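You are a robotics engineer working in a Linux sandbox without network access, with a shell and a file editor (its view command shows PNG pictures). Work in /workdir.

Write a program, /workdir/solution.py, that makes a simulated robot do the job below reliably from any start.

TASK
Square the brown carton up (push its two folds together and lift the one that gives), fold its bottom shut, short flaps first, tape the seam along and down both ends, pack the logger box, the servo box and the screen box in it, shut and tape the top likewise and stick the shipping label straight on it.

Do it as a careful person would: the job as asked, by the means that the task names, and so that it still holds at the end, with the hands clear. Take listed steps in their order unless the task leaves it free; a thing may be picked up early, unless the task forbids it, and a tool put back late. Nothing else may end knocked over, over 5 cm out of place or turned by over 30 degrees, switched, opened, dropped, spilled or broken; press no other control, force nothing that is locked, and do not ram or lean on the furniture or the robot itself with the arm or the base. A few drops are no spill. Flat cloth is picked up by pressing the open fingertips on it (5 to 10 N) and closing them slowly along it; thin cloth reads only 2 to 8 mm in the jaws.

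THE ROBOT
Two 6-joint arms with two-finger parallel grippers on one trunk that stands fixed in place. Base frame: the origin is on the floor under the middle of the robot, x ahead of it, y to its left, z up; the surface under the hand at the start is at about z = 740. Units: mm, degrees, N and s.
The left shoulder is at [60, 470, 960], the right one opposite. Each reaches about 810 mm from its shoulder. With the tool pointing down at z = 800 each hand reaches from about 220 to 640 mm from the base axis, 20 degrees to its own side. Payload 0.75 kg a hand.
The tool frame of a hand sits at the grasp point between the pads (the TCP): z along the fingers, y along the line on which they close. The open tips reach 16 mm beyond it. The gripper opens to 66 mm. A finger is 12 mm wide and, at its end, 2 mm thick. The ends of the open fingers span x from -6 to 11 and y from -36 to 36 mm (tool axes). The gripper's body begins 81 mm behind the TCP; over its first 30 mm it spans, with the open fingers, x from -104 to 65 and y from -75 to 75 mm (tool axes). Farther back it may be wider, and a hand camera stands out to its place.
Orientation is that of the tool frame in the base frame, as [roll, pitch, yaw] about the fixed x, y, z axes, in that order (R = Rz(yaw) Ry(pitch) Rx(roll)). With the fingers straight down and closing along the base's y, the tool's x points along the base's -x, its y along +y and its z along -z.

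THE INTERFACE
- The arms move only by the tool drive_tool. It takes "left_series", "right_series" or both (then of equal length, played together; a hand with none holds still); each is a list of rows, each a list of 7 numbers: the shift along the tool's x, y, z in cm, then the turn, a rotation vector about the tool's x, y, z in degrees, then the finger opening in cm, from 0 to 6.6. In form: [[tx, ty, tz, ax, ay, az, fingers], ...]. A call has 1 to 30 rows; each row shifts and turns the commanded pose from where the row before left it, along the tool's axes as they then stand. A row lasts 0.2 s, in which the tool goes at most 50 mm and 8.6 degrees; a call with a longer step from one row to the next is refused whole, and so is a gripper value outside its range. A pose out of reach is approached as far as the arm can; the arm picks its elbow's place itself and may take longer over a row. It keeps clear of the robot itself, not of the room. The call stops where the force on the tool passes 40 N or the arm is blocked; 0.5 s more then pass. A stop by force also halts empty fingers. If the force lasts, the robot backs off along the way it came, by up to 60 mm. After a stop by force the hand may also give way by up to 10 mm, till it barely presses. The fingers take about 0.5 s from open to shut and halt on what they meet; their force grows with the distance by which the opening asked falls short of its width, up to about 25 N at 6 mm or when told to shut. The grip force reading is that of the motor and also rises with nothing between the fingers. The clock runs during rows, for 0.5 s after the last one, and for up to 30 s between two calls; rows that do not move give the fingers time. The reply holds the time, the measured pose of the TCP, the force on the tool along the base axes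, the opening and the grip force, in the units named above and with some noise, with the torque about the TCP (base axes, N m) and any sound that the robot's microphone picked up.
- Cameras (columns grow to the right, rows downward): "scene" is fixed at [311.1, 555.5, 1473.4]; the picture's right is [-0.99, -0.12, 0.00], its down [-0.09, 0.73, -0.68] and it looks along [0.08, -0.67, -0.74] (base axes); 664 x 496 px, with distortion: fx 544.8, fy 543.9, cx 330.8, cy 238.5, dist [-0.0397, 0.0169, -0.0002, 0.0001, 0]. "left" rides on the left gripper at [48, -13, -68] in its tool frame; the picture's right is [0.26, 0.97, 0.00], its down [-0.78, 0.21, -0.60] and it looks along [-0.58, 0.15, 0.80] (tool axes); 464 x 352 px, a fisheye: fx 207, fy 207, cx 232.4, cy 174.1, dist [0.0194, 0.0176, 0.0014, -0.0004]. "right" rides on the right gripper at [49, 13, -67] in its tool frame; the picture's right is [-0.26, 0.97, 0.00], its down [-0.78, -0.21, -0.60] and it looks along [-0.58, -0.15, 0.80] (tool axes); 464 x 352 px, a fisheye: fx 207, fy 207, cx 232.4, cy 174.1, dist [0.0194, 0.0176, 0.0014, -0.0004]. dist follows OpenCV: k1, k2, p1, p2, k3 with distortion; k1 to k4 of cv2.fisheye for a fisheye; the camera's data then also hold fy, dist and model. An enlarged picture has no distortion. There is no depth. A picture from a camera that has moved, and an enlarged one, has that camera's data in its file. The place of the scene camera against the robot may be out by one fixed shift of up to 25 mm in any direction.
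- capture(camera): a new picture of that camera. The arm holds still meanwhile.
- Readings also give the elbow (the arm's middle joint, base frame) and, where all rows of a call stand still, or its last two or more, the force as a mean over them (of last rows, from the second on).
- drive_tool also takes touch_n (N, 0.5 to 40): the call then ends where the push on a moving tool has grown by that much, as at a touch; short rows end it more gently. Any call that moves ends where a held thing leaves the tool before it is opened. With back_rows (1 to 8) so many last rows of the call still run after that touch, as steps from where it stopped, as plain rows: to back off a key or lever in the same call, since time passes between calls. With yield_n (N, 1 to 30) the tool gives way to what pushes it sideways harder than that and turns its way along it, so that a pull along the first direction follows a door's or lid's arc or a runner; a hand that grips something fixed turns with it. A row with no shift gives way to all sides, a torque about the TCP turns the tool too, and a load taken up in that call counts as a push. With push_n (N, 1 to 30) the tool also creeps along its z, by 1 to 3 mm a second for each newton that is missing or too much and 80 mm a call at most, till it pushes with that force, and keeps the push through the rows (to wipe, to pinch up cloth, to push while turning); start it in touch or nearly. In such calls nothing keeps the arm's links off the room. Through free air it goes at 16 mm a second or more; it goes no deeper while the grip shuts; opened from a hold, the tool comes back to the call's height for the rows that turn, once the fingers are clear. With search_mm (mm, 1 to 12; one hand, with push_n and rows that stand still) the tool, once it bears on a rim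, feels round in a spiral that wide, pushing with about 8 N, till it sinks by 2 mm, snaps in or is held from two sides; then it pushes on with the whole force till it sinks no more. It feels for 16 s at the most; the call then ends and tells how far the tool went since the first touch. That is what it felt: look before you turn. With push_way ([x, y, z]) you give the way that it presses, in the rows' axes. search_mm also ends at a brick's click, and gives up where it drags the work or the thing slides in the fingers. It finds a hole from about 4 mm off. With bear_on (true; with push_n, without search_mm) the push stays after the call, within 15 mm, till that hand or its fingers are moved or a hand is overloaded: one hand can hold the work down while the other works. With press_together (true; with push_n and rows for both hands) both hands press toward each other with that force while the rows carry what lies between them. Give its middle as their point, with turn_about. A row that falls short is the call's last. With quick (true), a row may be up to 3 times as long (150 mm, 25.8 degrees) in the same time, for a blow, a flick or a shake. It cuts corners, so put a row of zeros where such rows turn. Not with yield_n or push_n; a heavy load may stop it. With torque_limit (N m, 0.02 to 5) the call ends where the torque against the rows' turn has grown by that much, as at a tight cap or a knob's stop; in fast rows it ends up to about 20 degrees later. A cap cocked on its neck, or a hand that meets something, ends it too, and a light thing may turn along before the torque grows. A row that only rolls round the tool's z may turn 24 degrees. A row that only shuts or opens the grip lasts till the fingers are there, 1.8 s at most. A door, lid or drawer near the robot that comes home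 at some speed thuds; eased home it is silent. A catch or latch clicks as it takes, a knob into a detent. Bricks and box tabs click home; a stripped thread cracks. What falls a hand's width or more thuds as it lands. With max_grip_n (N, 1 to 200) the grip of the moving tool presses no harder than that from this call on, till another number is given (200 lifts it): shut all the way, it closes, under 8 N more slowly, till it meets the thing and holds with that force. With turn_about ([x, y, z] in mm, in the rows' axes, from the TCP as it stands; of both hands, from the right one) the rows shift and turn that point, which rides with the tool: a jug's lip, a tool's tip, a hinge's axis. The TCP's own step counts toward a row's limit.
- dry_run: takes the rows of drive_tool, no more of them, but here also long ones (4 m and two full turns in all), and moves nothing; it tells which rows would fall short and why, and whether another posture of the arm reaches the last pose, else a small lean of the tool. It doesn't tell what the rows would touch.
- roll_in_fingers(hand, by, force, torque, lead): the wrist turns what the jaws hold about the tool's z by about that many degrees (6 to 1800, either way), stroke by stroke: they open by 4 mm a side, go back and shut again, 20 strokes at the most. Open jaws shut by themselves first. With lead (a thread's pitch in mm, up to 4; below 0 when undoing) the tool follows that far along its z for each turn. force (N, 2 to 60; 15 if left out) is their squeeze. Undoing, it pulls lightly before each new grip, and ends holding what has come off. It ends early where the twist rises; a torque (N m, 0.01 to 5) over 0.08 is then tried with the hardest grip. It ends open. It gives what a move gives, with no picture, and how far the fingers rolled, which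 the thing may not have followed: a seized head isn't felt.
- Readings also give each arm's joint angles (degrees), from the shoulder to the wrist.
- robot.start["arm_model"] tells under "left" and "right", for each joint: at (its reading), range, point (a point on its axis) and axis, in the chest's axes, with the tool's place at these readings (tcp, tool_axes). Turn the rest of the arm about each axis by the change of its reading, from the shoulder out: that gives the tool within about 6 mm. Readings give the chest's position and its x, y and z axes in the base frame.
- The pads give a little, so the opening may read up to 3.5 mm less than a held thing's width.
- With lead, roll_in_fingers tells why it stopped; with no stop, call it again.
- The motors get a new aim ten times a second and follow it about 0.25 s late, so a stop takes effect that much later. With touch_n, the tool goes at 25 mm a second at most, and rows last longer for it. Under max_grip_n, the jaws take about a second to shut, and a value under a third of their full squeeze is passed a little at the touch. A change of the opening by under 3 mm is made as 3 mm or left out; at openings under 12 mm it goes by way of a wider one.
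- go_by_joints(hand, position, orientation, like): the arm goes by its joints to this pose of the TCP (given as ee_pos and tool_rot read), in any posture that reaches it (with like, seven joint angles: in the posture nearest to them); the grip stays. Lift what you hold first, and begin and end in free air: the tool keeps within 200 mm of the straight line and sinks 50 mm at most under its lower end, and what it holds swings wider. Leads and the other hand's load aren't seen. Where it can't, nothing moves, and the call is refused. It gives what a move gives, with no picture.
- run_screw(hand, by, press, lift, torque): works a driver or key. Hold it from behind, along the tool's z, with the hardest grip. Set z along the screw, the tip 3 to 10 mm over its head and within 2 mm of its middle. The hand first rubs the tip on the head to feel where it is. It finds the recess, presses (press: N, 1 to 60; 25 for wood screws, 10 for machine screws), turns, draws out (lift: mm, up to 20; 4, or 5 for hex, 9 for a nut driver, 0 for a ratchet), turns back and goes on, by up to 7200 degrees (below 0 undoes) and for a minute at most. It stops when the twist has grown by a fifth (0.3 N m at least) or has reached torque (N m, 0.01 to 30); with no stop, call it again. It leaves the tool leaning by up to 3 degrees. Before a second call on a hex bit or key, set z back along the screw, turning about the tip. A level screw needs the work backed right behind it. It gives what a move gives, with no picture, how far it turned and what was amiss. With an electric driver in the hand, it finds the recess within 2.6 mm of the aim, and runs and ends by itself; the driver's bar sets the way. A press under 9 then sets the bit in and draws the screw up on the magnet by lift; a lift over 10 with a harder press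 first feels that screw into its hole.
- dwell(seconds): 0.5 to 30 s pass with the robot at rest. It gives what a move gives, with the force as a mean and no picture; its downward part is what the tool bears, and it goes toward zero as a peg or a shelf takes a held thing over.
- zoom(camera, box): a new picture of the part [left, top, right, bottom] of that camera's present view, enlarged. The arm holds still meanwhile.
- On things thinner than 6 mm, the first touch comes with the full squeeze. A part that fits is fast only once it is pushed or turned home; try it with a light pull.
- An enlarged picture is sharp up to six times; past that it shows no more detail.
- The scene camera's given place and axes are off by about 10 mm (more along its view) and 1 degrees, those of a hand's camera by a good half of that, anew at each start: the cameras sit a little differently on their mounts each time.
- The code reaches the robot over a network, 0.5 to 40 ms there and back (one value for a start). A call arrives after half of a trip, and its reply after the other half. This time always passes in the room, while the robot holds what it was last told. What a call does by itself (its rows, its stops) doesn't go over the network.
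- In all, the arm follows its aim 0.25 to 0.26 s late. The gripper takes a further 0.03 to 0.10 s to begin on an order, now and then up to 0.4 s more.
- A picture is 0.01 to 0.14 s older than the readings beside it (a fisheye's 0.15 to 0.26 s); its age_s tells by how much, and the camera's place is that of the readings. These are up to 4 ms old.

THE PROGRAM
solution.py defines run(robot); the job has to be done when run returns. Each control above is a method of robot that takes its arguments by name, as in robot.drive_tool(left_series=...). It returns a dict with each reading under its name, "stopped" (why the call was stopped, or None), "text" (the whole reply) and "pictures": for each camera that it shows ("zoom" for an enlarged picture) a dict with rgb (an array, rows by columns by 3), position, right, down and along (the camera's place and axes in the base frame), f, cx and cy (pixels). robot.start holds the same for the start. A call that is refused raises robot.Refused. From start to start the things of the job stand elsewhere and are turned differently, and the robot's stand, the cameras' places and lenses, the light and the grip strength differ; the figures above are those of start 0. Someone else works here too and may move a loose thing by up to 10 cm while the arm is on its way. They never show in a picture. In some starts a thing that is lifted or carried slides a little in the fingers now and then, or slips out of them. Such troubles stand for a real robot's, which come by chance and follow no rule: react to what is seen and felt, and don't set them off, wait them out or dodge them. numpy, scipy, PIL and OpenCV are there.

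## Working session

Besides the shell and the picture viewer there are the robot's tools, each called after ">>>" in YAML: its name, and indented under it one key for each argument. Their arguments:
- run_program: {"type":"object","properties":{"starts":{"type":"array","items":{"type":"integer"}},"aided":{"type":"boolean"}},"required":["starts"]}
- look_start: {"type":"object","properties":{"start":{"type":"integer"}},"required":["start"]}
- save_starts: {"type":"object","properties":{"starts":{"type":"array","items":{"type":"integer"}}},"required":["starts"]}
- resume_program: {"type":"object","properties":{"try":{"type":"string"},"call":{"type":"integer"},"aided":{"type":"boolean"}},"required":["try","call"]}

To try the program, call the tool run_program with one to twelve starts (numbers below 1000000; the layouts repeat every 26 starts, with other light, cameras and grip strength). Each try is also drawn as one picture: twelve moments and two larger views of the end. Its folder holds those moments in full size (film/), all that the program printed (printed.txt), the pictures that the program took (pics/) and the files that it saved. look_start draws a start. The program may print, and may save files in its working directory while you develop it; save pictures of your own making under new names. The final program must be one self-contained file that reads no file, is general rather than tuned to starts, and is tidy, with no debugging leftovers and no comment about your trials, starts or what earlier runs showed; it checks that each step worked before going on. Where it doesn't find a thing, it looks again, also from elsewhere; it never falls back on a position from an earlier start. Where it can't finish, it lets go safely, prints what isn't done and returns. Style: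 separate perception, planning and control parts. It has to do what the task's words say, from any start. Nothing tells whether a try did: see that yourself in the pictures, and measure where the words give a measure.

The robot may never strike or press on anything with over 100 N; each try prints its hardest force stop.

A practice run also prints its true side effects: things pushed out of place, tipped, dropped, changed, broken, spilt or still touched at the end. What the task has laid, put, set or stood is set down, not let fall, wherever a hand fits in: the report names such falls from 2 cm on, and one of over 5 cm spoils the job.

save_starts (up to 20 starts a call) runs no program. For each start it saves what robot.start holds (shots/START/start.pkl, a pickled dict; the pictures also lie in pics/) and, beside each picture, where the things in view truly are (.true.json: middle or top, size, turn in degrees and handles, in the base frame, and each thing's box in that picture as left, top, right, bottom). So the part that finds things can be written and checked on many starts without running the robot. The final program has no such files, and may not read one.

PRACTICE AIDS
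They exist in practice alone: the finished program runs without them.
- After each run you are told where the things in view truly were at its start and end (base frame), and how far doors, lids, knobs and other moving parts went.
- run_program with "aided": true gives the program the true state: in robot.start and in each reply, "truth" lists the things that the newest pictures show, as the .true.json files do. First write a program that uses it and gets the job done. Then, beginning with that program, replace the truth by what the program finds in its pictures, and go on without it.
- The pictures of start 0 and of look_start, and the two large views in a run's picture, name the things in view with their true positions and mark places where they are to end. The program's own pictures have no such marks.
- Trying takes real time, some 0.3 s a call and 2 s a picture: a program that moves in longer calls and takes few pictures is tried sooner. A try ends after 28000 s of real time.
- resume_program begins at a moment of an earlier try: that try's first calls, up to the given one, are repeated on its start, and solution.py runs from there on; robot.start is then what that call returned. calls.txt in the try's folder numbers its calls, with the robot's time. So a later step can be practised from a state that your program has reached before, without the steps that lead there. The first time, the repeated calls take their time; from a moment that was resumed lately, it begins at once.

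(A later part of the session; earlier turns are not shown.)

>>> run_program:
  starts: [2091,2093,2095,2096,2097,2098,2099,2101,2102,2103,2104,2105]

```text
start 2091: the program ran to its end; ended at 1322 s after 877 calls; force stops 0; side effects: none; picture: runs/125_start2091/film.png
truly, at the start (base frame, mm): brown carton middle [395.0, -150.0, 742.0], turned -51.0 degrees; logger box middle [448.0, 79.0, 760.0], turned -79.0 degrees; brown carton inside top [365.0, -175.0, 818.0], turned -51.0 degrees; servo box middle [322.0, 131.0, 757.0], turned -38.0 degrees; screen box middle [634.0, -120.0, 755.0], turned 149.0 degrees; shipping label middle [669.0, -407.0, 815.0], turned -95.0 degrees; brown carton left top flap middle [435.0, -73.0, 748.0], turned to 0.0 degrees (shut 90.0, open 0.0); brown carton left wall middle [373.0, -123.0, 748.0], turned to 2.0 degrees (shut 90.0, open 0.0); brown carton front top flap middle [461.0, -98.0, 742.0], turned to 0.0 degrees (shut 90.0, open 0.0); brown carton left bottom flap middle [311.0, -173.0, 748.0], turned to 0.0 degrees (shut 90.0, open 0.0); brown carton back bottom flap middle [425.0, -320.0, 751.0], turned to 0.0 degrees (shut 90.0, open 0.0); brown carton front bottom flap middle [330.0, -203.0, 742.0], turned to 0.0 degrees (shut 90.0, open 0.0); brown carton back wall middle [490.0, -267.0, 751.0], turned to 178.0 degrees (shut 90.0, open 0.0); red tape gun middle [442.0, -580.0, 769.0], turned 2.0 degrees; brown carton back top flap middle [555.0, -214.0, 751.0], turned to 0.0 degrees (shut 90.0, open 0.0); label feeder middle [695.0, -409.0, 777.0], turned -95.0 degrees
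truly, at the end (base frame, mm): brown carton middle [400.0, 43.0, 787.0], turned -12.0 degrees; shipping label middle [377.0, -64.0, 835.0], turned -103.0 degrees; red tape gun middle [451.0, -583.0, 769.0], turned 2.0 degrees; brown carton back wall middle [372.0, -108.0, 787.0], turned to 91.9 degrees (shut 90.0, open 0.0); brown carton back top flap middle [380.0, -70.0, 833.0], turned to 90.1 degrees (shut 90.0, open 0.0); brown carton right top flap middle [458.0, -49.0, 829.0], turned to 89.8 degrees (shut 90.0, open 0.0); brown carton left top flap middle [314.0, -15.0, 829.0], turned to 89.8 degrees (shut 90.0, open 0.0); brown carton back bottom flap middle [380.0, -70.0, 742.0], turned to 90.0 degrees (shut 90.0, open 0.0); brown carton right wall middle [495.0, -56.0, 787.0], turned to 88.1 degrees (shut 90.0, open 0.0); brown carton left wall middle [277.0, -8.0, 787.0], turned to 88.1 degrees (shut 90.0, open 0.0); brown carton front top flap middle [392.0, 6.0, 833.0], turned to 90.2 degrees (shut 90.0, open 0.0)
truly, parts that move: brown carton left top flap turns from 90 (shut) to 0 (open) degrees: 0 at the start, 0 to 92.4 on the way, 89.8 at the end; brown carton left wall turns from 90 (shut) to 0 (open) degrees: 2 at the start, 2 to 135 on the way, 88.1 at the end; brown carton front top flap turns from 90 (shut) to 0 (open) degrees: 0 at the start, -3.5 to 90.3 on the way, 90.2 at the end; brown carton left bottom flap turns from 90 (shut) to 0 (open) degrees: 0 at the start, 0 to 93.5 on the way, 89.7 at the end; brown carton back bottom flap turns from 90 (shut) to 0 (open) degrees: 0 at the start, -1.8 to 90.3 on the way, 90 at the end; brown carton front bottom flap turns from 90 (shut) to 0 (open) degrees: 0 at the start, 0 to 90.3 on the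 way, 90 at the end; brown carton back wall turns from 90 (shut) to 0 (open) degrees: 178 at the start, 45 to 178 on the way, 91.9 at the end; brown carton back top flap turns from 90 (shut) to 0 (open) degrees: 0 at the start, -1.9 to 90.3 on the way, 90.1 at the end
ok retries 0 | 875 calls 1322s sim 1389s real

start 2093: the program ran to its end; ended at 1123 s after 820 calls; force stops 1, the hardest at 41 N; side effects: none; picture: runs/125_start2093/film.png
truly, at the start (base frame, mm): brown carton middle [400.0, -186.0, 742.0], turned -104.0 degrees; logger box middle [416.0, 98.0, 760.0], turned 150.0 degrees; brown carton inside top [361.0, -176.0, 818.0], turned -104.0 degrees; servo box middle [609.0, 55.0, 757.0], turned -127.0 degrees; screen box middle [640.0, -103.0, 755.0], turned -38.0 degrees; shipping label middle [611.0, -282.0, 815.0], turned -85.0 degrees; brown carton back wall middle [362.0, -331.0, 751.0], turned to 178.0 degrees (shut 90.0, open 0.0); brown carton back top flap middle [444.0, -352.0, 751.0], turned to 0.0 degrees (shut 90.0, open 0.0); brown carton back bottom flap middle [281.0, -310.0, 751.0], turned to 0.0 degrees (shut 90.0, open 0.0); brown carton front top flap middle [481.0, -207.0, 742.0], turned to 0.0 degrees (shut 90.0, open 0.0); brown carton left wall middle [409.0, -152.0, 748.0], turned to 2.0 degrees (shut 90.0, open 0.0); brown carton left top flap middle [486.0, -172.0, 748.0], turned to 0.0 degrees (shut 90.0, open 0.0); brown carton front bottom flap middle [319.0, -165.0, 742.0], turned to 0.0 degrees (shut 90.0, open 0.0); brown carton left bottom flap middle [331.0, -132.0, 748.0], turned to 0.0 degrees (shut 90.0, open 0.0); label feeder middle [637.0, -280.0, 777.0], turned -85.0 degrees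; red tape gun middle [460.0, -550.0, 769.0], turned 35.0 degrees
truly, at the end (base frame, mm): brown carton middle [248.0, 2.0, 787.0], turned 90.0 degrees; logger box middle [331.0, -26.0, 767.0], turned -91.0 degrees; servo box middle [518.0, 518.0, 757.0], turned -84.0 degrees; screen box middle [491.0, -354.0, 755.0], turned 15.0 degrees; shipping label middle [611.0, -282.0, 815.0], turned -85.0 degrees; brown carton right top flap middle [326.0, 114.0, 867.0], turned to 0.0 degrees (shut 90.0, open 0.0); brown carton left top flap middle [324.0, -109.0, 867.0], turned to 0.3 degrees (shut 90.0, open 0.0); red tape gun middle [464.0, -551.0, 769.0], turned 34.0 degrees; brown carton right wall middle [326.0, 114.0, 787.0], turned to 88.8 degrees (shut 90.0, open 0.0); brown carton left wall middle [324.0, -109.0, 787.0], turned to 88.8 degrees (shut 90.0, open 0.0); brown carton right bottom flap middle [326.0, 76.0, 746.0], turned to 89.9 degrees (shut 90.0, open 0.0); brown carton left bottom flap middle [324.0, -71.0, 746.0], turned to 89.9 degrees (shut 90.0, open 0.0); brown carton front top flap middle [249.0, 2.0, 871.0], turned to 1.2 degrees (shut 90.0, open 0.0); yellow cloth middle [627.0, 292.0, 763.0], its own corners [[720.0, 302.0, 741.0], [681.0, 239.0, 741.0], [572.0, 251.0, 741.0], [597.0, 388.0, 750.0]], 22% lying open; label feeder middle [637.0, -280.0, 777.0], turned -85.0 degrees; brown carton back top flap middle [402.0, 3.0, 871.0], turned to 0.1 degrees (shut 90.0, open 0.0)
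truly, parts that move: brown carton back wall turns from 90 (shut) to 0 (open) degrees: 178 at the start, 45 to 178 on the way, 91.2 at the end; brown carton back top flap turns from 90 (shut) to 0 (open) degrees: 0 at the start, -1.9 to 3.5 on the way, 0.1 at the end; brown carton back bottom flap turns from 90 (shut) to 0 (open) degrees: 0 at the start, -1.9 to 90.3 on the way, 90.1 at the end; brown carton front top flap turns from 90 (shut) to 0 (open) degrees: 0 at the start, -2.8 to 5.3 on the way, 1.2 at the end; brown carton left wall turns from 90 (shut) to 0 (open) degrees: 2 at the start, 2 to 135 on the way, 88.8 at the end; brown carton left top flap turns from 90 (shut) to 0 (open) degrees: 0 at the start, 0 to 0.3 on the way, 0.3 at the end; brown carton front bottom flap turns from 90 (shut) to 0 (open) degrees: 0 at the start, 0 to 90.3 on the way, 90.2 at the end; brown carton left bottom flap turns from 90 (shut) to 0 (open) degrees: 0 at the start, 0 to 94.5 on the way, 89.9 at the end
FAILED packing the servo box: the servo box is not to be found retries 4 | 820 calls 1123s sim 1061s real

start 2095: the program ran to its end; ended at 1656 s after 1146 calls; force stops 0; side effects: none; picture: runs/125_start2095/film.png
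truly, at the start (base frame, mm): brown carton middle [415.0, -55.0, 742.0], turned -90.0 degrees; logger box middle [383.0, 202.0, 760.0], turned 121.0 degrees; brown carton inside top [375.0, -55.0, 818.0], turned -90.0 degrees; servo box middle [609.0, 54.0, 757.0], turned 152.0 degrees; screen box middle [606.0, -82.0, 755.0], turned 96.0 degrees; shipping label middle [630.0, -280.0, 815.0], turned -90.0 degrees; brown carton back wall middle [415.0, -205.0, 751.0], turned to 178.0 degrees (shut 90.0, open 0.0); brown carton back bottom flap middle [331.0, -205.0, 751.0], turned to 0.0 degrees (shut 90.0, open 0.0); brown carton back top flap middle [499.0, -205.0, 751.0], turned to 0.0 degrees (shut 90.0, open 0.0); brown carton front bottom flap middle [331.0, -55.0, 742.0], turned to 0.0 degrees (shut 90.0, open 0.0); brown carton left wall middle [415.0, -20.0, 748.0], turned to 2.0 degrees (shut 90.0, open 0.0); brown carton left bottom flap middle [335.0, -20.0, 748.0], turned to 0.0 degrees (shut 90.0, open 0.0); brown carton front top flap middle [499.0, -55.0, 742.0], turned to 0.0 degrees (shut 90.0, open 0.0); brown carton left top flap middle [495.0, -20.0, 748.0], turned to 0.0 degrees (shut 90.0, open 0.0); red tape gun middle [449.0, -446.0, 769.0], turned 10.0 degrees; label feeder middle [656.0, -280.0, 777.0], turned -90.0 degrees
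truly, at the end (base frame, mm): brown carton middle [404.0, 38.0, 787.0], turned -15.0 degrees; shipping label middle [377.0, -68.0, 835.0], turned -105.0 degrees; red tape gun middle [461.0, -438.0, 769.0], turned 14.0 degrees; brown carton back wall middle [371.0, -112.0, 787.0], turned to 92.4 degrees (shut 90.0, open 0.0); brown carton back top flap middle [381.0, -75.0, 833.0], turned to 90.2 degrees (shut 90.0, open 0.0); yellow cloth middle [627.0, 393.0, 763.0], its own corners [[720.0, 402.0, 741.0], [681.0, 339.0, 741.0], [572.0, 351.0, 741.0], [597.0, 488.0, 750.0]], 22% lying open; brown carton right top flap middle [458.0, -57.0, 829.0], turned to 89.8 degrees (shut 90.0, open 0.0); brown carton left top flap middle [316.0, -17.0, 829.0], turned to 89.8 degrees (shut 90.0, open 0.0); brown carton back bottom flap middle [381.0, -75.0, 742.0], turned to 90.0 degrees (shut 90.0, open 0.0); label feeder middle [656.0, -280.0, 777.0], turned -90.0 degrees; brown carton right wall middle [496.0, -65.0, 787.0], turned to 87.6 degrees (shut 90.0, open 0.0); brown carton front top flap middle [394.0, 1.0, 833.0], turned to 90.2 degrees (shut 90.0, open 0.0); brown carton left wall middle [279.0, -9.0, 787.0], turned to 87.6 degrees (shut 90.0, open 0.0)
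truly, parts that move: brown carton back wall turns from 90 (shut) to 0 (open) degrees: 178 at the start, 45 to 178 on the way, 92.4 at the end; brown carton back bottom flap turns from 90 (shut) to 0 (open) degrees: 0 at the start, -1.5 to 90.3 on the way, 90 at the end; brown carton back top flap turns from 90 (shut) to 0 (open) degrees: 0 at the start, -2.1 to 90.3 on the way, 90.2 at the end; brown carton front bottom flap turns from 90 (shut) to 0 (open) degrees: 0 at the start, 0 to 90.3 on the way, 90 at the end; brown carton left wall turns from 90 (shut) to 0 (open) degrees: 2 at the start, 2 to 135 on the way, 87.6 at the end; brown carton left bottom flap turns from 90 (shut) to 0 (open) degrees: 0 at the start, 0 to 98.3 on the way, 89.7 at the end; brown carton front top flap turns from 90 (shut) to 0 (open) degrees: 0 at the start, -2.1 to 90.3 on the way, 90.2 at the end; brown carton left top flap turns from 90 (shut) to 0 (open) degrees: 0 at the start, 0 to 91.9 on the way, 89.8 at the end
ok retries 1 | 1144 calls 1656s sim 1669s real

start 2096: the program ran to its end; ended at 1370 s after 918 calls; force stops 0; side effects: none; picture: runs/125_start2096/film.png
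truly, at the start (base frame, mm): logger box middle [290.0, 148.0, 760.0], turned 3.0 degrees; brown carton inside top [333.0, -57.0, 818.0], turned -97.0 degrees; servo box middle [522.0, 178.0, 757.0], turned 8.0 degrees; screen box middle [393.0, 137.0, 755.0], turned -15.0 degrees; shipping label middle [626.0, -237.0, 815.0], turned -110.0 degrees; brown carton back wall middle [353.0, -211.0, 751.0], turned to 178.0 degrees (shut 90.0, open 0.0); brown carton back top flap middle [436.0, -221.0, 751.0], turned to 0.0 degrees (shut 90.0, open 0.0); brown carton back bottom flap middle [270.0, -200.0, 751.0], turned to 0.0 degrees (shut 90.0, open 0.0); brown carton front top flap middle [455.0, -72.0, 742.0], turned to 0.0 degrees (shut 90.0, open 0.0); brown carton left wall middle [376.0, -27.0, 748.0], turned to 2.0 degrees (shut 90.0, open 0.0); brown carton front bottom flap middle [289.0, -51.0, 742.0], turned to 0.0 degrees (shut 90.0, open 0.0); brown carton left top flap middle [456.0, -37.0, 748.0], turned to 0.0 degrees (shut 90.0, open 0.0); brown carton left bottom flap middle [297.0, -17.0, 748.0], turned to 0.0 degrees (shut 90.0, open 0.0); label feeder middle [650.0, -246.0, 777.0], turned -110.0 degrees; red tape gun middle [545.0, -463.0, 769.0], turned 6.0 degrees
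truly, at the end (base frame, mm): brown carton middle [403.0, 40.0, 787.0], turned -15.0 degrees; shipping label middle [376.0, -68.0, 835.0], turned -105.0 degrees; brown carton back wall middle [368.0, -110.0, 787.0], turned to 91.7 degrees (shut 90.0, open 0.0); red tape gun middle [561.0, -462.0, 769.0], turned 5.0 degrees; brown carton back top flap middle [378.0, -73.0, 833.0], turned to 90.2 degrees (shut 90.0, open 0.0); yellow cloth middle [627.0, 393.0, 763.0], its own corners [[720.0, 402.0, 741.0], [681.0, 339.0, 741.0], [572.0, 351.0, 741.0], [597.0, 488.0, 750.0]], 22% lying open; brown carton right top flap middle [457.0, -55.0, 829.0], turned to 89.9 degrees (shut 90.0, open 0.0); brown carton left top flap middle [315.0, -16.0, 829.0], turned to 89.9 degrees (shut 90.0, open 0.0); brown carton right wall middle [494.0, -63.0, 787.0], turned to 88.3 degrees (shut 90.0, open 0.0); brown carton front top flap middle [393.0, 3.0, 833.0], turned to 90.2 degrees (shut 90.0, open 0.0); brown carton left wall middle [277.0, -7.0, 787.0], turned to 88.3 degrees (shut 90.0, open 0.0); label feeder middle [650.0, -246.0, 777.0], turned -110.0 degrees
truly, parts that move: brown carton back wall turns from 90 (shut) to 0 (open) degrees: 178 at the start, 45 to 178 on the way, 91.7 at the end; brown carton back top flap turns from 90 (shut) to 0 (open) degrees: 0 at the start, -2.1 to 90.2 on the way, 90.2 at the end; brown carton back bottom flap turns from 90 (shut) to 0 (open) degrees: 0 at the start, -1.4 to 90.3 on the way, 90 at the end; brown carton front top flap turns from 90 (shut) to 0 (open) degrees: 0 at the start, -1.8 to 90.3 on the way, 90.2 at the end; brown carton left wall turns from 90 (shut) to 0 (open) degrees: 2 at the start, 2 to 135 on the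 way, 88.3 at the end; brown carton front bottom flap turns from 90 (shut) to 0 (open) degrees: 0 at the start, 0 to 90.3 on the way, 90 at the end; brown carton left top flap turns from 90 (shut) to 0 (open) degrees: 0 at the start, 0 to 93.2 on the way, 89.9 at the end; brown carton left bottom flap turns from 90 (shut) to 0 (open) degrees: 0 at the start, 0 to 94 on the way, 89.7 at the end
ok retries 0 | 916 calls 1370s sim 1445s real

start 2097: the program ran to its end; ended at 1338 s after 901 calls; force stops 0; side effects: none; picture: runs/125_start2097/film.png
truly, at the start (base frame, mm): brown carton middle [381.0, -7.0, 742.0], turned -92.0 degrees; logger box middle [356.0, 210.0, 760.0], turned 100.0 degrees; brown carton inside top [342.0, -6.0, 818.0], turned -92.0 degrees; servo box middle [581.0, 150.0, 757.0], turned -161.0 degrees; screen box middle [608.0, -150.0, 755.0], turned 102.0 degrees; shipping label middle [630.0, -280.0, 815.0], turned -90.0 degrees; brown carton back bottom flap middle [291.0, -154.0, 751.0], turned to 0.0 degrees (shut 90.0, open 0.0); brown carton back wall middle [375.0, -157.0, 751.0], turned to 178.0 degrees (shut 90.0, open 0.0); brown carton left bottom flap middle [303.0, 31.0, 748.0], turned to 0.0 degrees (shut 90.0, open 0.0); brown carton left wall middle [383.0, 28.0, 748.0], turned to 2.0 degrees (shut 90.0, open 0.0); brown carton front bottom flap middle [297.0, -4.0, 742.0], turned to 0.0 degrees (shut 90.0, open 0.0); brown carton back top flap middle [458.0, -161.0, 751.0], turned to 0.0 degrees (shut 90.0, open 0.0); brown carton left top flap middle [463.0, 24.0, 748.0], turned to 0.0 degrees (shut 90.0, open 0.0); brown carton front top flap middle [465.0, -11.0, 742.0], turned to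 0.0 degrees (shut 90.0, open 0.0); red tape gun middle [449.0, -446.0, 769.0], turned 10.0 degrees
truly, at the end (base frame, mm): brown carton middle [400.0, 36.0, 787.0], turned -14.0 degrees; shipping label middle [369.0, -69.0, 835.0], turned -104.0 degrees; red tape gun middle [453.0, -447.0, 769.0], turned 9.0 degrees; brown carton back wall middle [357.0, -111.0, 787.0], turned to 87.7 degrees (shut 90.0, open 0.0); brown carton back top flap middle [366.0, -74.0, 833.0], turned to 90.1 degrees (shut 90.0, open 0.0); brown carton left top flap middle [307.0, -22.0, 829.0], turned to 89.8 degrees (shut 90.0, open 0.0); brown carton right top flap middle [451.0, -53.0, 829.0], turned to 89.8 degrees (shut 90.0, open 0.0); yellow cloth middle [627.0, 393.0, 763.0], its own corners [[720.0, 402.0, 741.0], [681.0, 339.0, 741.0], [572.0, 351.0, 741.0], [597.0, 488.0, 750.0]], 22% lying open; brown carton right wall middle [487.0, -64.0, 787.0], turned to 92.3 degrees (shut 90.0, open 0.0); brown carton front top flap middle [391.0, -1.0, 833.0], turned to 90.1 degrees (shut 90.0, open 0.0); brown carton left wall middle [270.0, -11.0, 787.0], turned to 92.3 degrees (shut 90.0, open 0.0); label feeder middle [656.0, -280.0, 777.0], turned -90.0 degrees
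truly, parts that move: brown carton back bottom flap turns from 90 (shut) to 0 (open) degrees: 0 at the start, -1.8 to 90.3 on the way, 90 at the end; brown carton back wall turns from 90 (shut) to 0 (open) degrees: 178 at the start, 45 to 178 on the way, 87.7 at the end; brown carton left bottom flap turns from 90 (shut) to 0 (open) degrees: 0 at the start, 0 to 90.9 on the way, 89.7 at the end; brown carton left wall turns from 90 (shut) to 0 (open) degrees: 2 at the start, 2 to 135 on the way, 92.3 at the end; brown carton front bottom flap turns from 90 (shut) to 0 (open) degrees: 0 at the start, 0 to 90.3 on the way, 90 at the end; brown carton back top flap turns from 90 (shut) to 0 (open) degrees: 0 at the start, -2 to 90.3 on the way, 90.1 at the end; brown carton left top flap turns from 90 (shut) to 0 (open) degrees: 0 at the start, 0 to 92.4 on the way, 89.8 at the end; brown carton front top flap turns from 90 (shut) to 0 (open) degrees: 0 at the start, -5.4 to 90.3 on the way, 90.1 at the end
ok retries 0 | 899 calls 1338s sim 1406s real

start 2098: the program ran to its end; ended at 1371 s after 929 calls; force stops 1, the hardest at 41 N; side effects: none; picture: runs/125_start2098/film.png
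truly, at the start (base frame, mm): brown carton middle [341.0, -55.0, 742.0], turned -80.0 degrees; logger box middle [324.0, 138.0, 760.0], turned 53.0 degrees; brown carton inside top [302.0, -62.0, 818.0], turned -80.0 degrees; servo box middle [438.0, 222.0, 757.0], turned -1.0 degrees; screen box middle [613.0, -155.0, 755.0], turned 171.0 degrees; shipping label middle [580.0, -280.0, 815.0], turned -90.0 degrees; brown carton back wall middle [368.0, -203.0, 751.0], turned to 178.0 degrees (shut 90.0, open 0.0); brown carton left wall middle [335.0, -21.0, 748.0], turned to 2.0 degrees (shut 90.0, open 0.0); brown carton back bottom flap middle [286.0, -218.0, 751.0], turned to 0.0 degrees (shut 90.0, open 0.0); brown carton left top flap middle [413.0, -6.0, 748.0], turned to 0.0 degrees (shut 90.0, open 0.0); brown carton back top flap middle [451.0, -187.0, 751.0], turned to 0.0 degrees (shut 90.0, open 0.0); brown carton left bottom flap middle [256.0, -35.0, 748.0], turned to 0.0 degrees (shut 90.0, open 0.0); brown carton front top flap middle [424.0, -40.0, 742.0], turned to 0.0 degrees (shut 90.0, open 0.0); brown carton front bottom flap middle [259.0, -70.0, 742.0], turned to 0.0 degrees (shut 90.0, open 0.0); red tape gun middle [408.0, -457.0, 769.0], turned 3.0 degrees; label feeder middle [606.0, -280.0, 777.0], turned -90.0 degrees
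truly, at the end (base frame, mm): brown carton middle [405.0, 40.0, 787.0], turned -13.0 degrees; shipping label middle [381.0, -67.0, 835.0], turned -103.0 degrees; red tape gun middle [406.0, -453.0, 769.0], turned 8.0 degrees; brown carton back wall middle [376.0, -111.0, 787.0], turned to 92.6 degrees (shut 90.0, open 0.0); brown carton back top flap middle [385.0, -74.0, 833.0], turned to 90.1 degrees (shut 90.0, open 0.0); yellow cloth middle [577.0, 392.0, 763.0], its own corners [[670.0, 402.0, 741.0], [631.0, 339.0, 741.0], [522.0, 351.0, 741.0], [547.0, 488.0, 750.0]], 22% lying open; label feeder middle [606.0, -280.0, 777.0], turned -90.0 degrees; brown carton right top flap middle [462.0, -54.0, 829.0], turned to 89.8 degrees (shut 90.0, open 0.0); brown carton left top flap middle [320.0, -17.0, 829.0], turned to 89.8 degrees (shut 90.0, open 0.0); brown carton back bottom flap middle [385.0, -74.0, 742.0], turned to 90.0 degrees (shut 90.0, open 0.0); brown carton right wall middle [500.0, -61.0, 787.0], turned to 87.4 degrees (shut 90.0, open 0.0); brown carton front top flap middle [397.0, 3.0, 833.0], turned to 90.1 degrees (shut 90.0, open 0.0); brown carton left wall middle [282.0, -10.0, 787.0], turned to 87.4 degrees (shut 90.0, open 0.0)
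truly, parts that move: brown carton back wall turns from 90 (shut) to 0 (open) degrees: 178 at the start, 45 to 178 on the way, 92.6 at the end; brown carton left wall turns from 90 (shut) to 0 (open) degrees: 2 at the start, 2 to 135 on the way, 87.4 at the end; brown carton back bottom flap turns from 90 (shut) to 0 (open) degrees: 0 at the start, -1.7 to 90.3 on the way, 90 at the end; brown carton left top flap turns from 90 (shut) to 0 (open) degrees: 0 at the start, 0 to 93.6 on the way, 89.8 at the end; brown carton back top flap turns from 90 (shut) to 0 (open) degrees: 0 at the start, -1.9 to 90.2 on the way, 90.1 at the end; brown carton left bottom flap turns from 90 (shut) to 0 (open) degrees: 0 at the start, 0 to 94.2 on the way, 89.7 at the end; brown carton front top flap turns from 90 (shut) to 0 (open) degrees: 0 at the start, -3.3 to 90.3 on the way, 90.1 at the end; brown carton front bottom flap turns from 90 (shut) to 0 (open) degrees: 0 at the start, 0 to 90.3 on the way, 90 at the end
ok retries 0 | 927 calls 1371s sim 1452s real

start 2099: the program ran to its end; ended at 1298 s after 865 calls; force stops 0; side effects: none; picture: runs/125_start2099/film.png
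truly, at the start (base frame, mm): brown carton middle [415.0, -155.0, 742.0], turned -90.0 degrees; logger box middle [391.0, 125.0, 760.0], turned 121.0 degrees; brown carton inside top [375.0, -155.0, 818.0], turned -90.0 degrees; servo box middle [565.0, 136.0, 757.0], turned -87.0 degrees; screen box middle [508.0, 47.0, 755.0], turned -75.0 degrees; shipping label middle [630.0, -380.0, 815.0], turned -90.0 degrees; brown carton back bottom flap middle [331.0, -305.0, 751.0], turned to 0.0 degrees (shut 90.0, open 0.0); brown carton front bottom flap middle [331.0, -155.0, 742.0], turned to 0.0 degrees (shut 90.0, open 0.0); brown carton left bottom flap middle [335.0, -120.0, 748.0], turned to 0.0 degrees (shut 90.0, open 0.0); brown carton back wall middle [415.0, -305.0, 751.0], turned to 178.0 degrees (shut 90.0, open 0.0); brown carton left wall middle [415.0, -120.0, 748.0], turned to 2.0 degrees (shut 90.0, open 0.0); brown carton back top flap middle [499.0, -305.0, 751.0], turned to 0.0 degrees (shut 90.0, open 0.0); brown carton front top flap middle [499.0, -155.0, 742.0], turned to 0.0 degrees (shut 90.0, open 0.0); brown carton left top flap middle [495.0, -120.0, 748.0], turned to 0.0 degrees (shut 90.0, open 0.0); yellow cloth middle [627.0, 293.0, 763.0], its own corners [[720.0, 302.0, 741.0], [681.0, 239.0, 741.0], [572.0, 251.0, 741.0], [597.0, 388.0, 750.0]], 22% lying open; label feeder middle [656.0, -380.0, 777.0], turned -90.0 degrees
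truly, at the end (base frame, mm): brown carton middle [397.0, 41.0, 787.0], turned -13.0 degrees; shipping label middle [371.0, -67.0, 835.0], turned -103.0 degrees; red tape gun middle [455.0, -548.0, 769.0], turned 9.0 degrees; brown carton back wall middle [368.0, -110.0, 787.0], turned to 92.6 degrees (shut 90.0, open 0.0); brown carton back top flap middle [377.0, -73.0, 833.0], turned to 90.1 degrees (shut 90.0, open 0.0); brown carton right top flap middle [454.0, -53.0, 829.0], turned to 89.8 degrees (shut 90.0, open 0.0); brown carton left top flap middle [311.0, -16.0, 829.0], turned to 89.8 degrees (shut 90.0, open 0.0); brown carton back bottom flap middle [377.0, -73.0, 742.0], turned to 90.0 degrees (shut 90.0, open 0.0); label feeder middle [656.0, -380.0, 777.0], turned -90.0 degrees; brown carton right wall middle [491.0, -61.0, 787.0], turned to 87.4 degrees (shut 90.0, open 0.0); brown carton left wall middle [273.0, -9.0, 787.0], turned to 87.4 degrees (shut 90.0, open 0.0); brown carton front top flap middle [388.0, 3.0, 833.0], turned to 90.1 degrees (shut 90.0, open 0.0)
truly, parts that move: brown carton back bottom flap turns from 90 (shut) to 0 (open) degrees: 0 at the start, -1.7 to 90.3 on the way, 90 at the end; brown carton front bottom flap turns from 90 (shut) to 0 (open) degrees: 0 at the start, 0 to 90.3 on the way, 90 at the end; brown carton left bottom flap turns from 90 (shut) to 0 (open) degrees: 0 at the start, 0 to 95 on the way, 89.7 at the end; brown carton back wall turns from 90 (shut) to 0 (open) degrees: 178 at the start, 45 to 178 on the way, 92.6 at the end; brown carton left wall turns from 90 (shut) to 0 (open) degrees: 2 at the start, 2 to 135 on the way, 87.4 at the end; brown carton back top flap turns from 90 (shut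) to 0 (open) degrees: 0 at the start, -1.9 to 90.2 on the way, 90.1 at the end; brown carton front top flap turns from 90 (shut) to 0 (open) degrees: 0 at the start, -1.5 to 90.3 on the way, 90.1 at the end; brown carton left top flap turns from 90 (shut) to 0 (open) degrees: 0 at the start, 0 to 92.8 on the way, 89.8 at the end
ok retries 0 | 863 calls 1298s sim 1378s real

start 2101: the program ran to its end; ended at 1321 s after 891 calls; force stops 0; side effects: none; picture: runs/125_start2101/film.png
truly, at the start (base frame, mm): brown carton middle [294.0, 29.0, 742.0], turned -103.0 degrees; logger box middle [526.0, 27.0, 760.0], turned 50.0 degrees; brown carton inside top [256.0, 38.0, 818.0], turned -103.0 degrees; servo box middle [462.0, -126.0, 757.0], turned 115.0 degrees; screen box middle [450.0, 213.0, 755.0], turned -43.0 degrees; shipping label middle [488.0, -264.0, 815.0], turned -96.0 degrees; brown carton back wall middle [259.0, -117.0, 751.0], turned to 178.0 degrees (shut 90.0, open 0.0); brown carton left wall middle [302.0, 63.0, 748.0], turned to 2.0 degrees (shut 90.0, open 0.0); brown carton left bottom flap middle [225.0, 82.0, 748.0], turned to 0.0 degrees (shut 90.0, open 0.0); brown carton back top flap middle [341.0, -136.0, 751.0], turned to 0.0 degrees (shut 90.0, open 0.0); brown carton front bottom flap middle [213.0, 49.0, 742.0], turned to 0.0 degrees (shut 90.0, open 0.0); brown carton back bottom flap middle [178.0, -97.0, 751.0], turned to 0.0 degrees (shut 90.0, open 0.0); brown carton left top flap middle [380.0, 45.0, 748.0], turned to 0.0 degrees (shut 90.0, open 0.0); brown carton front top flap middle [376.0, 10.0, 742.0], turned to 0.0 degrees (shut 90.0, open 0.0); label feeder middle [514.0, -267.0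, 777.0], turned -96.0 degrees
truly, at the end (base frame, mm): brown carton middle [402.0, 41.0, 787.0], turned -14.0 degrees; shipping label middle [376.0, -67.0, 835.0], turned -105.0 degrees; red tape gun middle [473.0, -457.0, 769.0], turned -18.0 degrees; label feeder middle [514.0, -267.0, 777.0], turned -96.0 degrees; yellow cloth middle [527.0, 392.0, 763.0], its own corners [[620.0, 402.0, 741.0], [581.0, 339.0, 741.0], [472.0, 351.0, 741.0], [497.0, 488.0, 750.0]], 22% lying open; brown carton back wall middle [371.0, -110.0, 787.0], turned to 92.6 degrees (shut 90.0, open 0.0); brown carton back top flap middle [380.0, -73.0, 833.0], turned to 90.1 degrees (shut 90.0, open 0.0); brown carton right top flap middle [458.0, -54.0, 829.0], turned to 89.8 degrees (shut 90.0, open 0.0); brown carton left top flap middle [316.0, -15.0, 829.0], turned to 89.8 degrees (shut 90.0, open 0.0); brown carton right wall middle [495.0, -62.0, 787.0], turned to 87.4 degrees (shut 90.0, open 0.0); brown carton front top flap middle [393.0, 4.0, 833.0], turned to 90.1 degrees (shut 90.0, open 0.0); brown carton left wall middle [278.0, -7.0, 787.0], turned to 87.4 degrees (shut 90.0, open 0.0)
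truly, parts that move: brown carton back wall turns from 90 (shut) to 0 (open) degrees: 178 at the start, 45 to 178 on the way, 92.6 at the end; brown carton left wall turns from 90 (shut) to 0 (open) degrees: 2 at the start, 2 to 135 on the way, 87.4 at the end; brown carton left bottom flap turns from 90 (shut) to 0 (open) degrees: 0 at the start, 0 to 93.5 on the way, 89.7 at the end; brown carton back top flap turns from 90 (shut) to 0 (open) degrees: 0 at the start, -2 to 90.3 on the way, 90.1 at the end; brown carton front bottom flap turns from 90 (shut) to 0 (open) degrees: 0 at the start, 0 to 90.3 on the way, 90 at the end; brown carton back bottom flap turns from 90 (shut) to 0 (open) degrees: 0 at the start, -1.9 to 90.3 on the way, 90 at the end; brown carton left top flap turns from 90 (shut) to 0 (open) degrees: 0 at the start, 0 to 93.6 on the way, 89.8 at the end; brown carton front top flap turns from 90 (shut) to 0 (open) degrees: 0 at the start, -2.5 to 90.3 on the way, 90.1 at the end
ok retries 0 | 891 calls 1320s sim 1400s real

start 2102: the program ran to its end; ended at 1598 s after 1110 calls; force stops 0; side effects: none; picture: runs/125_start2102/film.png
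truly, at the start (base frame, mm): logger box middle [370.0, 219.0, 760.0], turned 5.0 degrees; brown carton inside top [437.0, -4.0, 818.0], turned -111.0 degrees; servo box middle [304.0, 68.0, 757.0], turned 176.0 degrees; screen box middle [539.0, 197.0, 755.0], turned -100.0 degrees; shipping label middle [617.0, -226.0, 815.0], turned -98.0 degrees; brown carton back bottom flap middle [343.0, -129.0, 751.0], turned to 0.0 degrees (shut 90.0, open 0.0); brown carton back wall middle [421.0, -159.0, 751.0], turned to 178.0 degrees (shut 90.0, open 0.0); brown carton left bottom flap middle [412.0, 43.0, 748.0], turned to 0.0 degrees (shut 90.0, open 0.0); brown carton front bottom flap middle [396.0, 11.0, 742.0], turned to 0.0 degrees (shut 90.0, open 0.0); brown carton left wall middle [486.0, 14.0, 748.0], turned to 2.0 degrees (shut 90.0, open 0.0); brown carton back top flap middle [499.0, -188.0, 751.0], turned to 0.0 degrees (shut 90.0, open 0.0); brown carton front top flap middle [552.0, -48.0, 742.0], turned to 0.0 degrees (shut 90.0, open 0.0); brown carton left top flap middle [561.0, -14.0, 748.0], turned to 0.0 degrees (shut 90.0, open 0.0); yellow cloth middle [627.0, 393.0, 763.0], its own corners [[720.0, 402.0, 741.0], [681.0, 339.0, 741.0], [572.0, 351.0, 741.0], [597.0, 488.0, 750.0]], 22% lying open; label feeder middle [643.0, -230.0, 777.0], turned -98.0 degrees; red tape gun middle [432.0, -490.0, 769.0], turned 11.0 degrees
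truly, at the end (base frame, mm): brown carton middle [406.0, 38.0, 787.0], turned -13.0 degrees; shipping label middle [378.0, -68.0, 835.0], turned -104.0 degrees; red tape gun middle [436.0, -490.0, 769.0], turned 12.0 degrees; brown carton back wall middle [374.0, -112.0, 787.0], turned to 90.9 degrees (shut 90.0, open 0.0); brown carton back top flap middle [382.0, -75.0, 833.0], turned to 90.1 degrees (shut 90.0, open 0.0); yellow cloth middle [627.0, 393.0, 763.0], its own corners [[720.0, 402.0, 741.0], [681.0, 339.0, 741.0], [572.0, 351.0, 741.0], [597.0, 488.0, 750.0]], 22% lying open; brown carton right top flap middle [462.0, -54.0, 829.0], turned to 89.8 degrees (shut 90.0, open 0.0); brown carton left top flap middle [318.0, -20.0, 829.0], turned to 89.8 degrees (shut 90.0, open 0.0); brown carton back bottom flap middle [382.0, -75.0, 742.0], turned to 90.0 degrees (shut 90.0, open 0.0); label feeder middle [643.0, -230.0, 777.0], turned -98.0 degrees; brown carton left wall middle [281.0, -13.0, 787.0], turned to 89.1 degrees (shut 90.0, open 0.0); brown carton right wall middle [499.0, -62.0, 787.0], turned to 89.1 degrees (shut 90.0, open 0.0); brown carton front top flap middle [397.0, 1.0, 833.0], turned to 90.1 degrees (shut 90.0, open 0.0)
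truly, parts that move: brown carton back bottom flap turns from 90 (shut) to 0 (open) degrees: 0 at the start, -1.9 to 90.3 on the way, 90 at the end; brown carton back wall turns from 90 (shut) to 0 (open) degrees: 178 at the start, 45 to 178 on the way, 90.9 at the end; brown carton left bottom flap turns from 90 (shut) to 0 (open) degrees: 0 at the start, 0 to 93.7 on the way, 89.7 at the end; brown carton front bottom flap turns from 90 (shut) to 0 (open) degrees: 0 at the start, -0.1 to 90.3 on the way, 90 at the end; brown carton left wall turns from 90 (shut) to 0 (open) degrees: 2 at the start, 2 to 135 on the way, 89.1 at the end; brown carton back top flap turns from 90 (shut) to 0 (open) degrees: 0 at the start, -2 to 90.3 on the way, 90.1 at the end; brown carton front top flap turns from 90 (shut) to 0 (open) degrees: 0 at the start, -3.9 to 90.3 on the way, 90.1 at the end; brown carton left top flap turns from 90 (shut) to 0 (open) degrees: 0 at the start, 0 to 92.2 on the way, 89.8 at the end
ok retries 1 | 1108 calls 1598s sim 1574s real

start 2103: the program ran to its end; ended at 1314 s after 880 calls; force stops 0; side effects: none; picture: runs/125_start2103/film.png
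truly, at the start (base frame, mm): brown carton middle [378.0, -72.0, 742.0], turned -76.0 degrees; logger box middle [322.0, 121.0, 760.0], turned 113.0 degrees; brown carton inside top [339.0, -81.0, 818.0], turned -76.0 degrees; servo box middle [583.0, -35.0, 757.0], turned 80.0 degrees; screen box middle [492.0, 116.0, 755.0], turned 35.0 degrees; shipping label middle [601.0, -243.0, 815.0], turned -92.0 degrees; brown carton back bottom flap middle [333.0, -237.0, 751.0], turned to 0.0 degrees (shut 90.0, open 0.0); brown carton back wall middle [414.0, -217.0, 751.0], turned to 178.0 degrees (shut 90.0, open 0.0); brown carton back top flap middle [495.0, -197.0, 751.0], turned to 0.0 degrees (shut 90.0, open 0.0); brown carton left bottom flap middle [292.0, -57.0, 748.0], turned to 0.0 degrees (shut 90.0, open 0.0); brown carton front bottom flap middle [296.0, -92.0, 742.0], turned to 0.0 degrees (shut 90.0, open 0.0); brown carton left wall middle [369.0, -38.0, 748.0], turned to 2.0 degrees (shut 90.0, open 0.0); label feeder middle [627.0, -244.0, 777.0], turned -92.0 degrees; brown carton front top flap middle [459.0, -51.0, 742.0], turned to 0.0 degrees (shut 90.0, open 0.0); brown carton left top flap middle [447.0, -18.0, 748.0], turned to 0.0 degrees (shut 90.0, open 0.0); red tape gun middle [546.0, -491.0, 769.0], turned 7.0 degrees
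truly, at the end (base frame, mm): brown carton middle [387.0, 43.0, 787.0], turned -13.0 degrees; shipping label middle [366.0, -66.0, 835.0], turned -103.0 degrees; brown carton back wall middle [360.0, -109.0, 787.0], turned to 92.6 degrees (shut 90.0, open 0.0); brown carton back top flap middle [368.0, -71.0, 833.0], turned to 90.1 degrees (shut 90.0, open 0.0); red tape gun middle [552.0, -491.0, 769.0], turned 7.0 degrees; brown carton right top flap middle [445.0, -51.0, 829.0], turned to 89.8 degrees (shut 90.0, open 0.0); brown carton left top flap middle [302.0, -15.0, 829.0], turned to 89.8 degrees (shut 90.0, open 0.0); label feeder middle [627.0, -244.0, 777.0], turned -92.0 degrees; yellow cloth middle [627.0, 342.0, 763.0], its own corners [[720.0, 352.0, 741.0], [681.0, 289.0, 741.0], [572.0, 301.0, 741.0], [597.0, 438.0, 750.0]], 22% lying open; brown carton left wall middle [265.0, -9.0, 787.0], turned to 87.4 degrees (shut 90.0, open 0.0); brown carton front top flap middle [379.0, 5.0, 833.0], turned to 90.1 degrees (shut 90.0, open 0.0); brown carton right wall middle [483.0, -58.0, 787.0], turned to 87.4 degrees (shut 90.0, open 0.0)
truly, parts that move: brown carton back bottom flap turns from 90 (shut) to 0 (open) degrees: 0 at the start, -1.6 to 90.3 on the way, 90 at the end; brown carton back wall turns from 90 (shut) to 0 (open) degrees: 178 at the start, 45 to 178 on the way, 92.6 at the end; brown carton back top flap turns from 90 (shut) to 0 (open) degrees: 0 at the start, -1.9 to 90.2 on the way, 90.1 at the end; brown carton left bottom flap turns from 90 (shut) to 0 (open) degrees: 0 at the start, 0 to 90 on the way, 89.7 at the end; brown carton front bottom flap turns from 90 (shut) to 0 (open) degrees: 0 at the start, 0 to 90.3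 on the way, 90 at the end; brown carton left wall turns from 90 (shut) to 0 (open) degrees: 2 at the start, 2 to 135 on the way, 87.4 at the end; brown carton front top flap turns from 90 (shut) to 0 (open) degrees: 0 at the start, -1.9 to 90.3 on the way, 90.1 at the end; brown carton left top flap turns from 90 (shut) to 0 (open) degrees: 0 at the start, -0.1 to 92.6 on the way, 89.8 at the end
ok retries 0 | 877 calls 1314s sim 1380s real

start 2104: the program ran to its end; ended at 704 s after 537 calls; force stops 0; side effects: parcel left is still touched; parcel left top is still touched; picture: runs/125_start2104/film.png
truly, at the start (base frame, mm): brown carton middle [365.0, -117.0, 742.0], turned -75.0 degrees; logger box middle [387.0, 172.0, 760.0], turned 98.0 degrees; brown carton inside top [327.0, -127.0, 818.0], turned -75.0 degrees; servo box middle [543.0, 47.0, 757.0], turned -124.0 degrees; screen box middle [612.0, -81.0, 755.0], turned -92.0 degrees; shipping label middle [578.0, -311.0, 815.0], turned -91.0 degrees; brown carton back wall middle [405.0, -261.0, 751.0], turned to 178.0 degrees (shut 90.0, open 0.0); brown carton back bottom flap middle [324.0, -284.0, 751.0], turned to 0.0 degrees (shut 90.0, open 0.0); brown carton back top flap middle [486.0, -239.0, 751.0], turned to 0.0 degrees (shut 90.0, open 0.0); brown carton front bottom flap middle [284.0, -139.0, 742.0], turned to 0.0 degrees (shut 90.0, open 0.0); brown carton left wall middle [356.0, -83.0, 748.0], turned to 2.0 degrees (shut 90.0, open 0.0); brown carton left bottom flap middle [279.0, -104.0, 748.0], turned to 0.0 degrees (shut 90.0, open 0.0); brown carton front top flap middle [446.0, -95.0, 742.0], turned to 0.0 degrees (shut 90.0, open 0.0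); brown carton left top flap middle [433.0, -62.0, 748.0], turned to 0.0 degrees (shut 90.0, open 0.0); label feeder middle [604.0, -311.0, 777.0], turned -91.0 degrees; red tape gun middle [418.0, -528.0, 769.0], turned 20.0 degrees
truly, at the end (base frame, mm): brown carton middle [31.0, -106.0, 947.0], turned 135.0 degrees; logger box middle [400.0, 433.0, 760.0], turned 84.0 degrees; servo box middle [517.0, 525.0, 757.0], turned -83.0 degrees; screen box middle [464.0, -343.0, 755.0], turned -156.0 degrees; shipping label middle [578.0, -311.0, 815.0], turned -91.0 degrees; red tape gun middle [418.0, -528.0, 769.0], turned 20.0 degrees; yellow cloth middle [577.0, 342.0, 763.0], its own corners [[670.0, 352.0, 741.0], [631.0, 289.0, 741.0], [522.0, 301.0, 741.0], [547.0, 438.0, 750.0]], 22% lying open; label feeder middle [604.0, -311.0, 777.0], turned -91.0 degrees; brown carton front top flap middle [90.0, -46.0, 947.0], turned to 0.7 degrees (shut 90.0, open 0.0); brown carton front bottom flap middle [-35.0, -155.0, 946.0], turned to 19.0 degrees (shut 90.0, open 0.0)
truly, parts that move: brown carton back wall turns from 90 (shut) to 0 (open) degrees: 178 at the start, 45 to 178 on the way, 90.8 at the end; brown carton back bottom flap turns from 90 (shut) to 0 (open) degrees: 0 at the start, -3.1 to 0 on the way, -1.2 at the end; brown carton back top flap turns from 90 (shut) to 0 (open) degrees: 0 at the start, -0.6 to 3.9 on the way, 1.3 at the end; brown carton front bottom flap turns from 90 (shut) to 0 (open) degrees: 0 at the start, 0 to 55.6 on the way, 19 at the end; brown carton left wall turns from 90 (shut) to 0 (open) degrees: 2 at the start, 2 to 135 on the way, 89.2 at the end; brown carton left bottom flap turns from 90 (shut) to 0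 (open) degrees: 0 at the start, 0 to 92.8 on the way, 83.5 at the end; brown carton front top flap turns from 90 (shut) to 0 (open) degrees: 0 at the start, -1.4 to 5.3 on the way, 0.7 at the end; brown carton left top flap turns from 90 (shut) to 0 (open) degrees: 0 at the start, 0 to 7.1 on the way, 1.8 at the end
FAILED folding the short bottom flaps: the carton is not to be found retries 4 | 536 calls 704s sim 746s real

start 2105: the program ran to its end; ended at 1393 s after 941 calls; force stops 0; side effects: none; picture: runs/125_start2105/film.png
truly, at the start (base frame, mm): brown carton middle [396.0, -100.0, 742.0], turned -77.0 degrees; logger box middle [418.0, 165.0, 760.0], turned 20.0 degrees; brown carton inside top [357.0, -109.0, 818.0], turned -77.0 degrees; servo box middle [611.0, 164.0, 757.0], turned 10.0 degrees; screen box middle [639.0, -166.0, 755.0], turned -5.0 degrees; shipping label middle [673.0, -308.0, 815.0], turned -95.0 degrees; brown carton front bottom flap middle [314.0, -119.0, 742.0], turned to 0.0 degrees (shut 90.0, open 0.0); brown carton left bottom flap middle [310.0, -84.0, 748.0], turned to 0.0 degrees (shut 90.0, open 0.0); brown carton left wall middle [388.0, -66.0, 748.0], turned to 2.0 degrees (shut 90.0, open 0.0); brown carton back bottom flap middle [347.0, -265.0, 751.0], turned to 0.0 degrees (shut 90.0, open 0.0); brown carton left top flap middle [466.0, -49.0, 748.0], turned to 0.0 degrees (shut 90.0, open 0.0); brown carton back wall middle [428.0, -247.0, 751.0], turned to 178.0 degrees (shut 90.0, open 0.0); brown carton front top flap middle [477.0, -82.0, 742.0], turned to 0.0 degrees (shut 90.0, open 0.0); brown carton back top flap middle [510.0, -228.0, 751.0], turned to 0.0 degrees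 (shut 90.0, open 0.0); red tape gun middle [427.0, -425.0, 769.0], turned 12.0 degrees
truly, at the end (base frame, mm): brown carton middle [396.0, 39.0, 787.0], turned -14.0 degrees; shipping label middle [368.0, -67.0, 835.0], turned -104.0 degrees; red tape gun middle [432.0, -427.0, 769.0], turned 11.0 degrees; brown carton back wall middle [363.0, -111.0, 787.0], turned to 91.5 degrees (shut 90.0, open 0.0); brown carton back top flap middle [372.0, -74.0, 833.0], turned to 90.1 degrees (shut 90.0, open 0.0); yellow cloth middle [627.0, 392.0, 763.0], its own corners [[720.0, 402.0, 741.0], [681.0, 339.0, 741.0], [572.0, 351.0, 741.0], [597.0, 488.0, 750.0]], 22% lying open; brown carton right top flap middle [451.0, -55.0, 829.0], turned to 89.8 degrees (shut 90.0, open 0.0); brown carton left top flap middle [308.0, -18.0, 829.0], turned to 89.8 degrees (shut 90.0, open 0.0); brown carton back bottom flap middle [372.0, -74.0, 742.0], turned to 90.0 degrees (shut 90.0, open 0.0); brown carton right wall middle [488.0, -63.0, 787.0], turned to 88.5 degrees (shut 90.0, open 0.0); brown carton front top flap middle [387.0, 2.0, 833.0], turned to 90.1 degrees (shut 90.0, open 0.0); brown carton left wall middle [271.0, -9.0, 787.0], turned to 88.5 degrees (shut 90.0, open 0.0)
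truly, parts that move: brown carton front bottom flap turns from 90 (shut) to 0 (open) degrees: 0 at the start, 0 to 90.3 on the way, 90 at the end; brown carton left bottom flap turns from 90 (shut) to 0 (open) degrees: 0 at the start, 0 to 91.8 on the way, 89.7 at the end; brown carton left wall turns from 90 (shut) to 0 (open) degrees: 2 at the start, 2 to 135 on the way, 88.5 at the end; brown carton back bottom flap turns from 90 (shut) to 0 (open) degrees: 0 at the start, -1.8 to 90.3 on the way, 90 at the end; brown carton left top flap turns from 90 (shut) to 0 (open) degrees: 0 at the start, 0 to 91.9 on the way, 89.8 at the end; brown carton back wall turns from 90 (shut) to 0 (open) degrees: 178 at the start, 45 to 178 on the way, 91.5 at the end; brown carton front top flap turns from 90 (shut) to 0 (open) degrees: 0 at the start, -6.2 to 90.3 on the way, 90.1 at the end; brown carton back top flap turns from 90 (shut) to 0 (open) degrees: 0 at the start, -2 to 90.3 on the way, 90.1 at the end
ok retries 0 | 939 calls 1393s sim 1452s real
```

```bash
cd /workdir; tmp/L 2104 "standing the carton" 70 190
```

```text
[244] ===== standing the carton up
[253] clamped | L [322 226 847] e[1 -0 2 -0 -0 0] F[0 7 2] g66 | R [324 -33 844] e[-2 1 -1 -0 0 0] F[-0 -9 -3] g66
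[254] up | L [353 131 893] e[2 1 1 -0 -0 0] F[2 8 -4] g66 | R [349 -128 891] e[-2 2 -1 -0 0 0] F[2 -6 -3] g66
[266]   see carton [324.8 0.8 0.3 89.9 -3.2 -0.6 -1.5 -0.3] share 0.91 
[266] ===== folding the short bottom flaps
[272]   see carton [325.6 1.6 0.4 89.8 -0.7 -1 -1.5 -0.6] share 0.84 
[280] 85 | L [249 94 983] e[2 1 0 1 1 1] F[-8 12 -1] g66 | R [251 -91 983] e[3 -0 0 -1 0 -1] F[-8 -12 -1] g66
[284] 63 | L [244 67 948] e[-1 -2 1 -0 0 0] F[3 1 7] g66 | R [244 -66 949] e[-2 2 1 0 0 -1] F[3 -1 8] g66
[285] 60 | L [243 66 937] e[-0 -1 0 -0 0 1] F[3 0 8] g66 | R [244 -64 936] e[-1 0 -0 0 0 -1] F[3 0 7] g66
[288] 56 | L [244 61 929] e[-2 -2 1 -1 -0 -1] F[-7 10 5] g40 | R [245 -59 931] e[-2 1 3 1 0 0] F[-8 -9 6] g39
[289] STOP drive_tool stopped in row 1 (left hand): the held thing left the tool
[292] 52 | L [260 58 919] e[1 -1 1 -2 0 -0] F[-10 8 8] g9 | R [258 -57 917] e[-2 -1 0 1 -0 1] F[-8 -9 3] g9
[303] held | L [319 26 1000] e[2 -0 -1 0 -0 0] F[1 -4 10] g65 | R [257 -54 918] e[-2 2 1 1 -0 1] F[-3 -3 4] g9
[312] ironed | L [344 28 946] e[0 1 0 1 1 0] F[-1 -3 4] g66 | R [265 -194 1053] e[4 1 8 1 -1 -0] F[-1 -0 -1] g56
[328]   see carton [325.6 1.6 0.4 89.8 48 80 0 80] share 0.06 
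[328] overlaid 860.50 [245.6 -238.4 75.4 89.8 28 80 0 80]
[343]   see carton [245.6 -238.4 75.4 89.8 28 80 0 80] share 0.03 
[343] overlaid 860.50 [525.6 152 50.4 89.8 28 80 40 80]
[356]   see carton [525.6 152 50.4 89.8 28 80 40 80] share 0.03 
[378] overlaid 860.50 [1445.6 712 100.4 89.8 28 80 40 80]
[378]   see carton [1445.6 712 100.4 89.8 28 80 40 80] share 0.03 
[398] overlaid 860.50 [1485.6 792 100.4 89.8 28 80 40 80]
[398] RETRY the carton is not to be found
[404]   see carton [1485.6 792 100.4 89.8 28 80 40 80] share 0.03 
[404] overlaid 860.50 [1485.6 792 100.4 89.8 28 80 40 80]
[404]   see carton [1485.6 792 100.4 89.8 28 80 40 80] share 0.03 
[404] overlaid 860.50 [1485.6 792 100.4 89.8 28 80 40 80]
[404]   see carton [1485.6 792 100.4 89.8 28 80 40 80] share 0.03 
[424] overlaid 860.50 [1465.6 872 100.4 89.8 28 80 40 80]
[424]   see carton [1465.6 872 100.4 89.8 28 80 40 80] share 0.03 
[444] overlaid 860.50 [1465.6 872 100.4 89.8 28 80 40 80]
[444] RETRY the carton is not to be found
[450]   see carton [1465.6 872 100.4 89.8 28 80 40 80] share 0.03 
[450] overlaid 860.50 [1465.6 872 100.4 89.8 28 80 40 80]
[450]   see carton [1465.6 872 100.4 89.8 28 80 40 80] share 0.03 
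[450] overlaid 860.50 [1465.6 872 100.4 89.8 28 80 40 80]
[450]   see carton [1465.6 872 100.4 89.8 28 80 40 80] share 0.03 
[470] overlaid 860.50 [1465.6 872 100.4 89.8 28 80 40 80]
[470]   see carton [1465.6 872 100.4 89.8 28 80 40 80] share 0.03 
[490] overlaid 860.50 [1465.6 872 100.4 89.8 28 80 40 80]
[490] RETRY the carton is not to be found
[496]   see carton [1465.6 872 100.4 89.8 28 80 40 80] share 0.03 
[496] overlaid 860.50 [1465.6 872 100.4 89.8 28 80 40 80]
[496]   see carton [1465.6 872 100.4 89.8 28 80 40 80] share 0.03 
[496] overlaid 860.50 [1465.6 872 100.4 89.8 28 80 40 80]
[496]   see carton [1465.6 872 100.4 89.8 28 80 40 80] share 0.03 
[516] overlaid 860.50 [1465.6 872 100.4 89.8 28 80 40 80]
[516]   see carton [1465.6 872 100.4 89.8 28 80 40 80] share 0.03 
[536] overlaid 860.50 [1465.6 872 100.4 89.8 28 80 40 80]
[536] RETRY the carton is not to be found
[536] FAILED folding the short bottom flaps: the carton is not to be found
```

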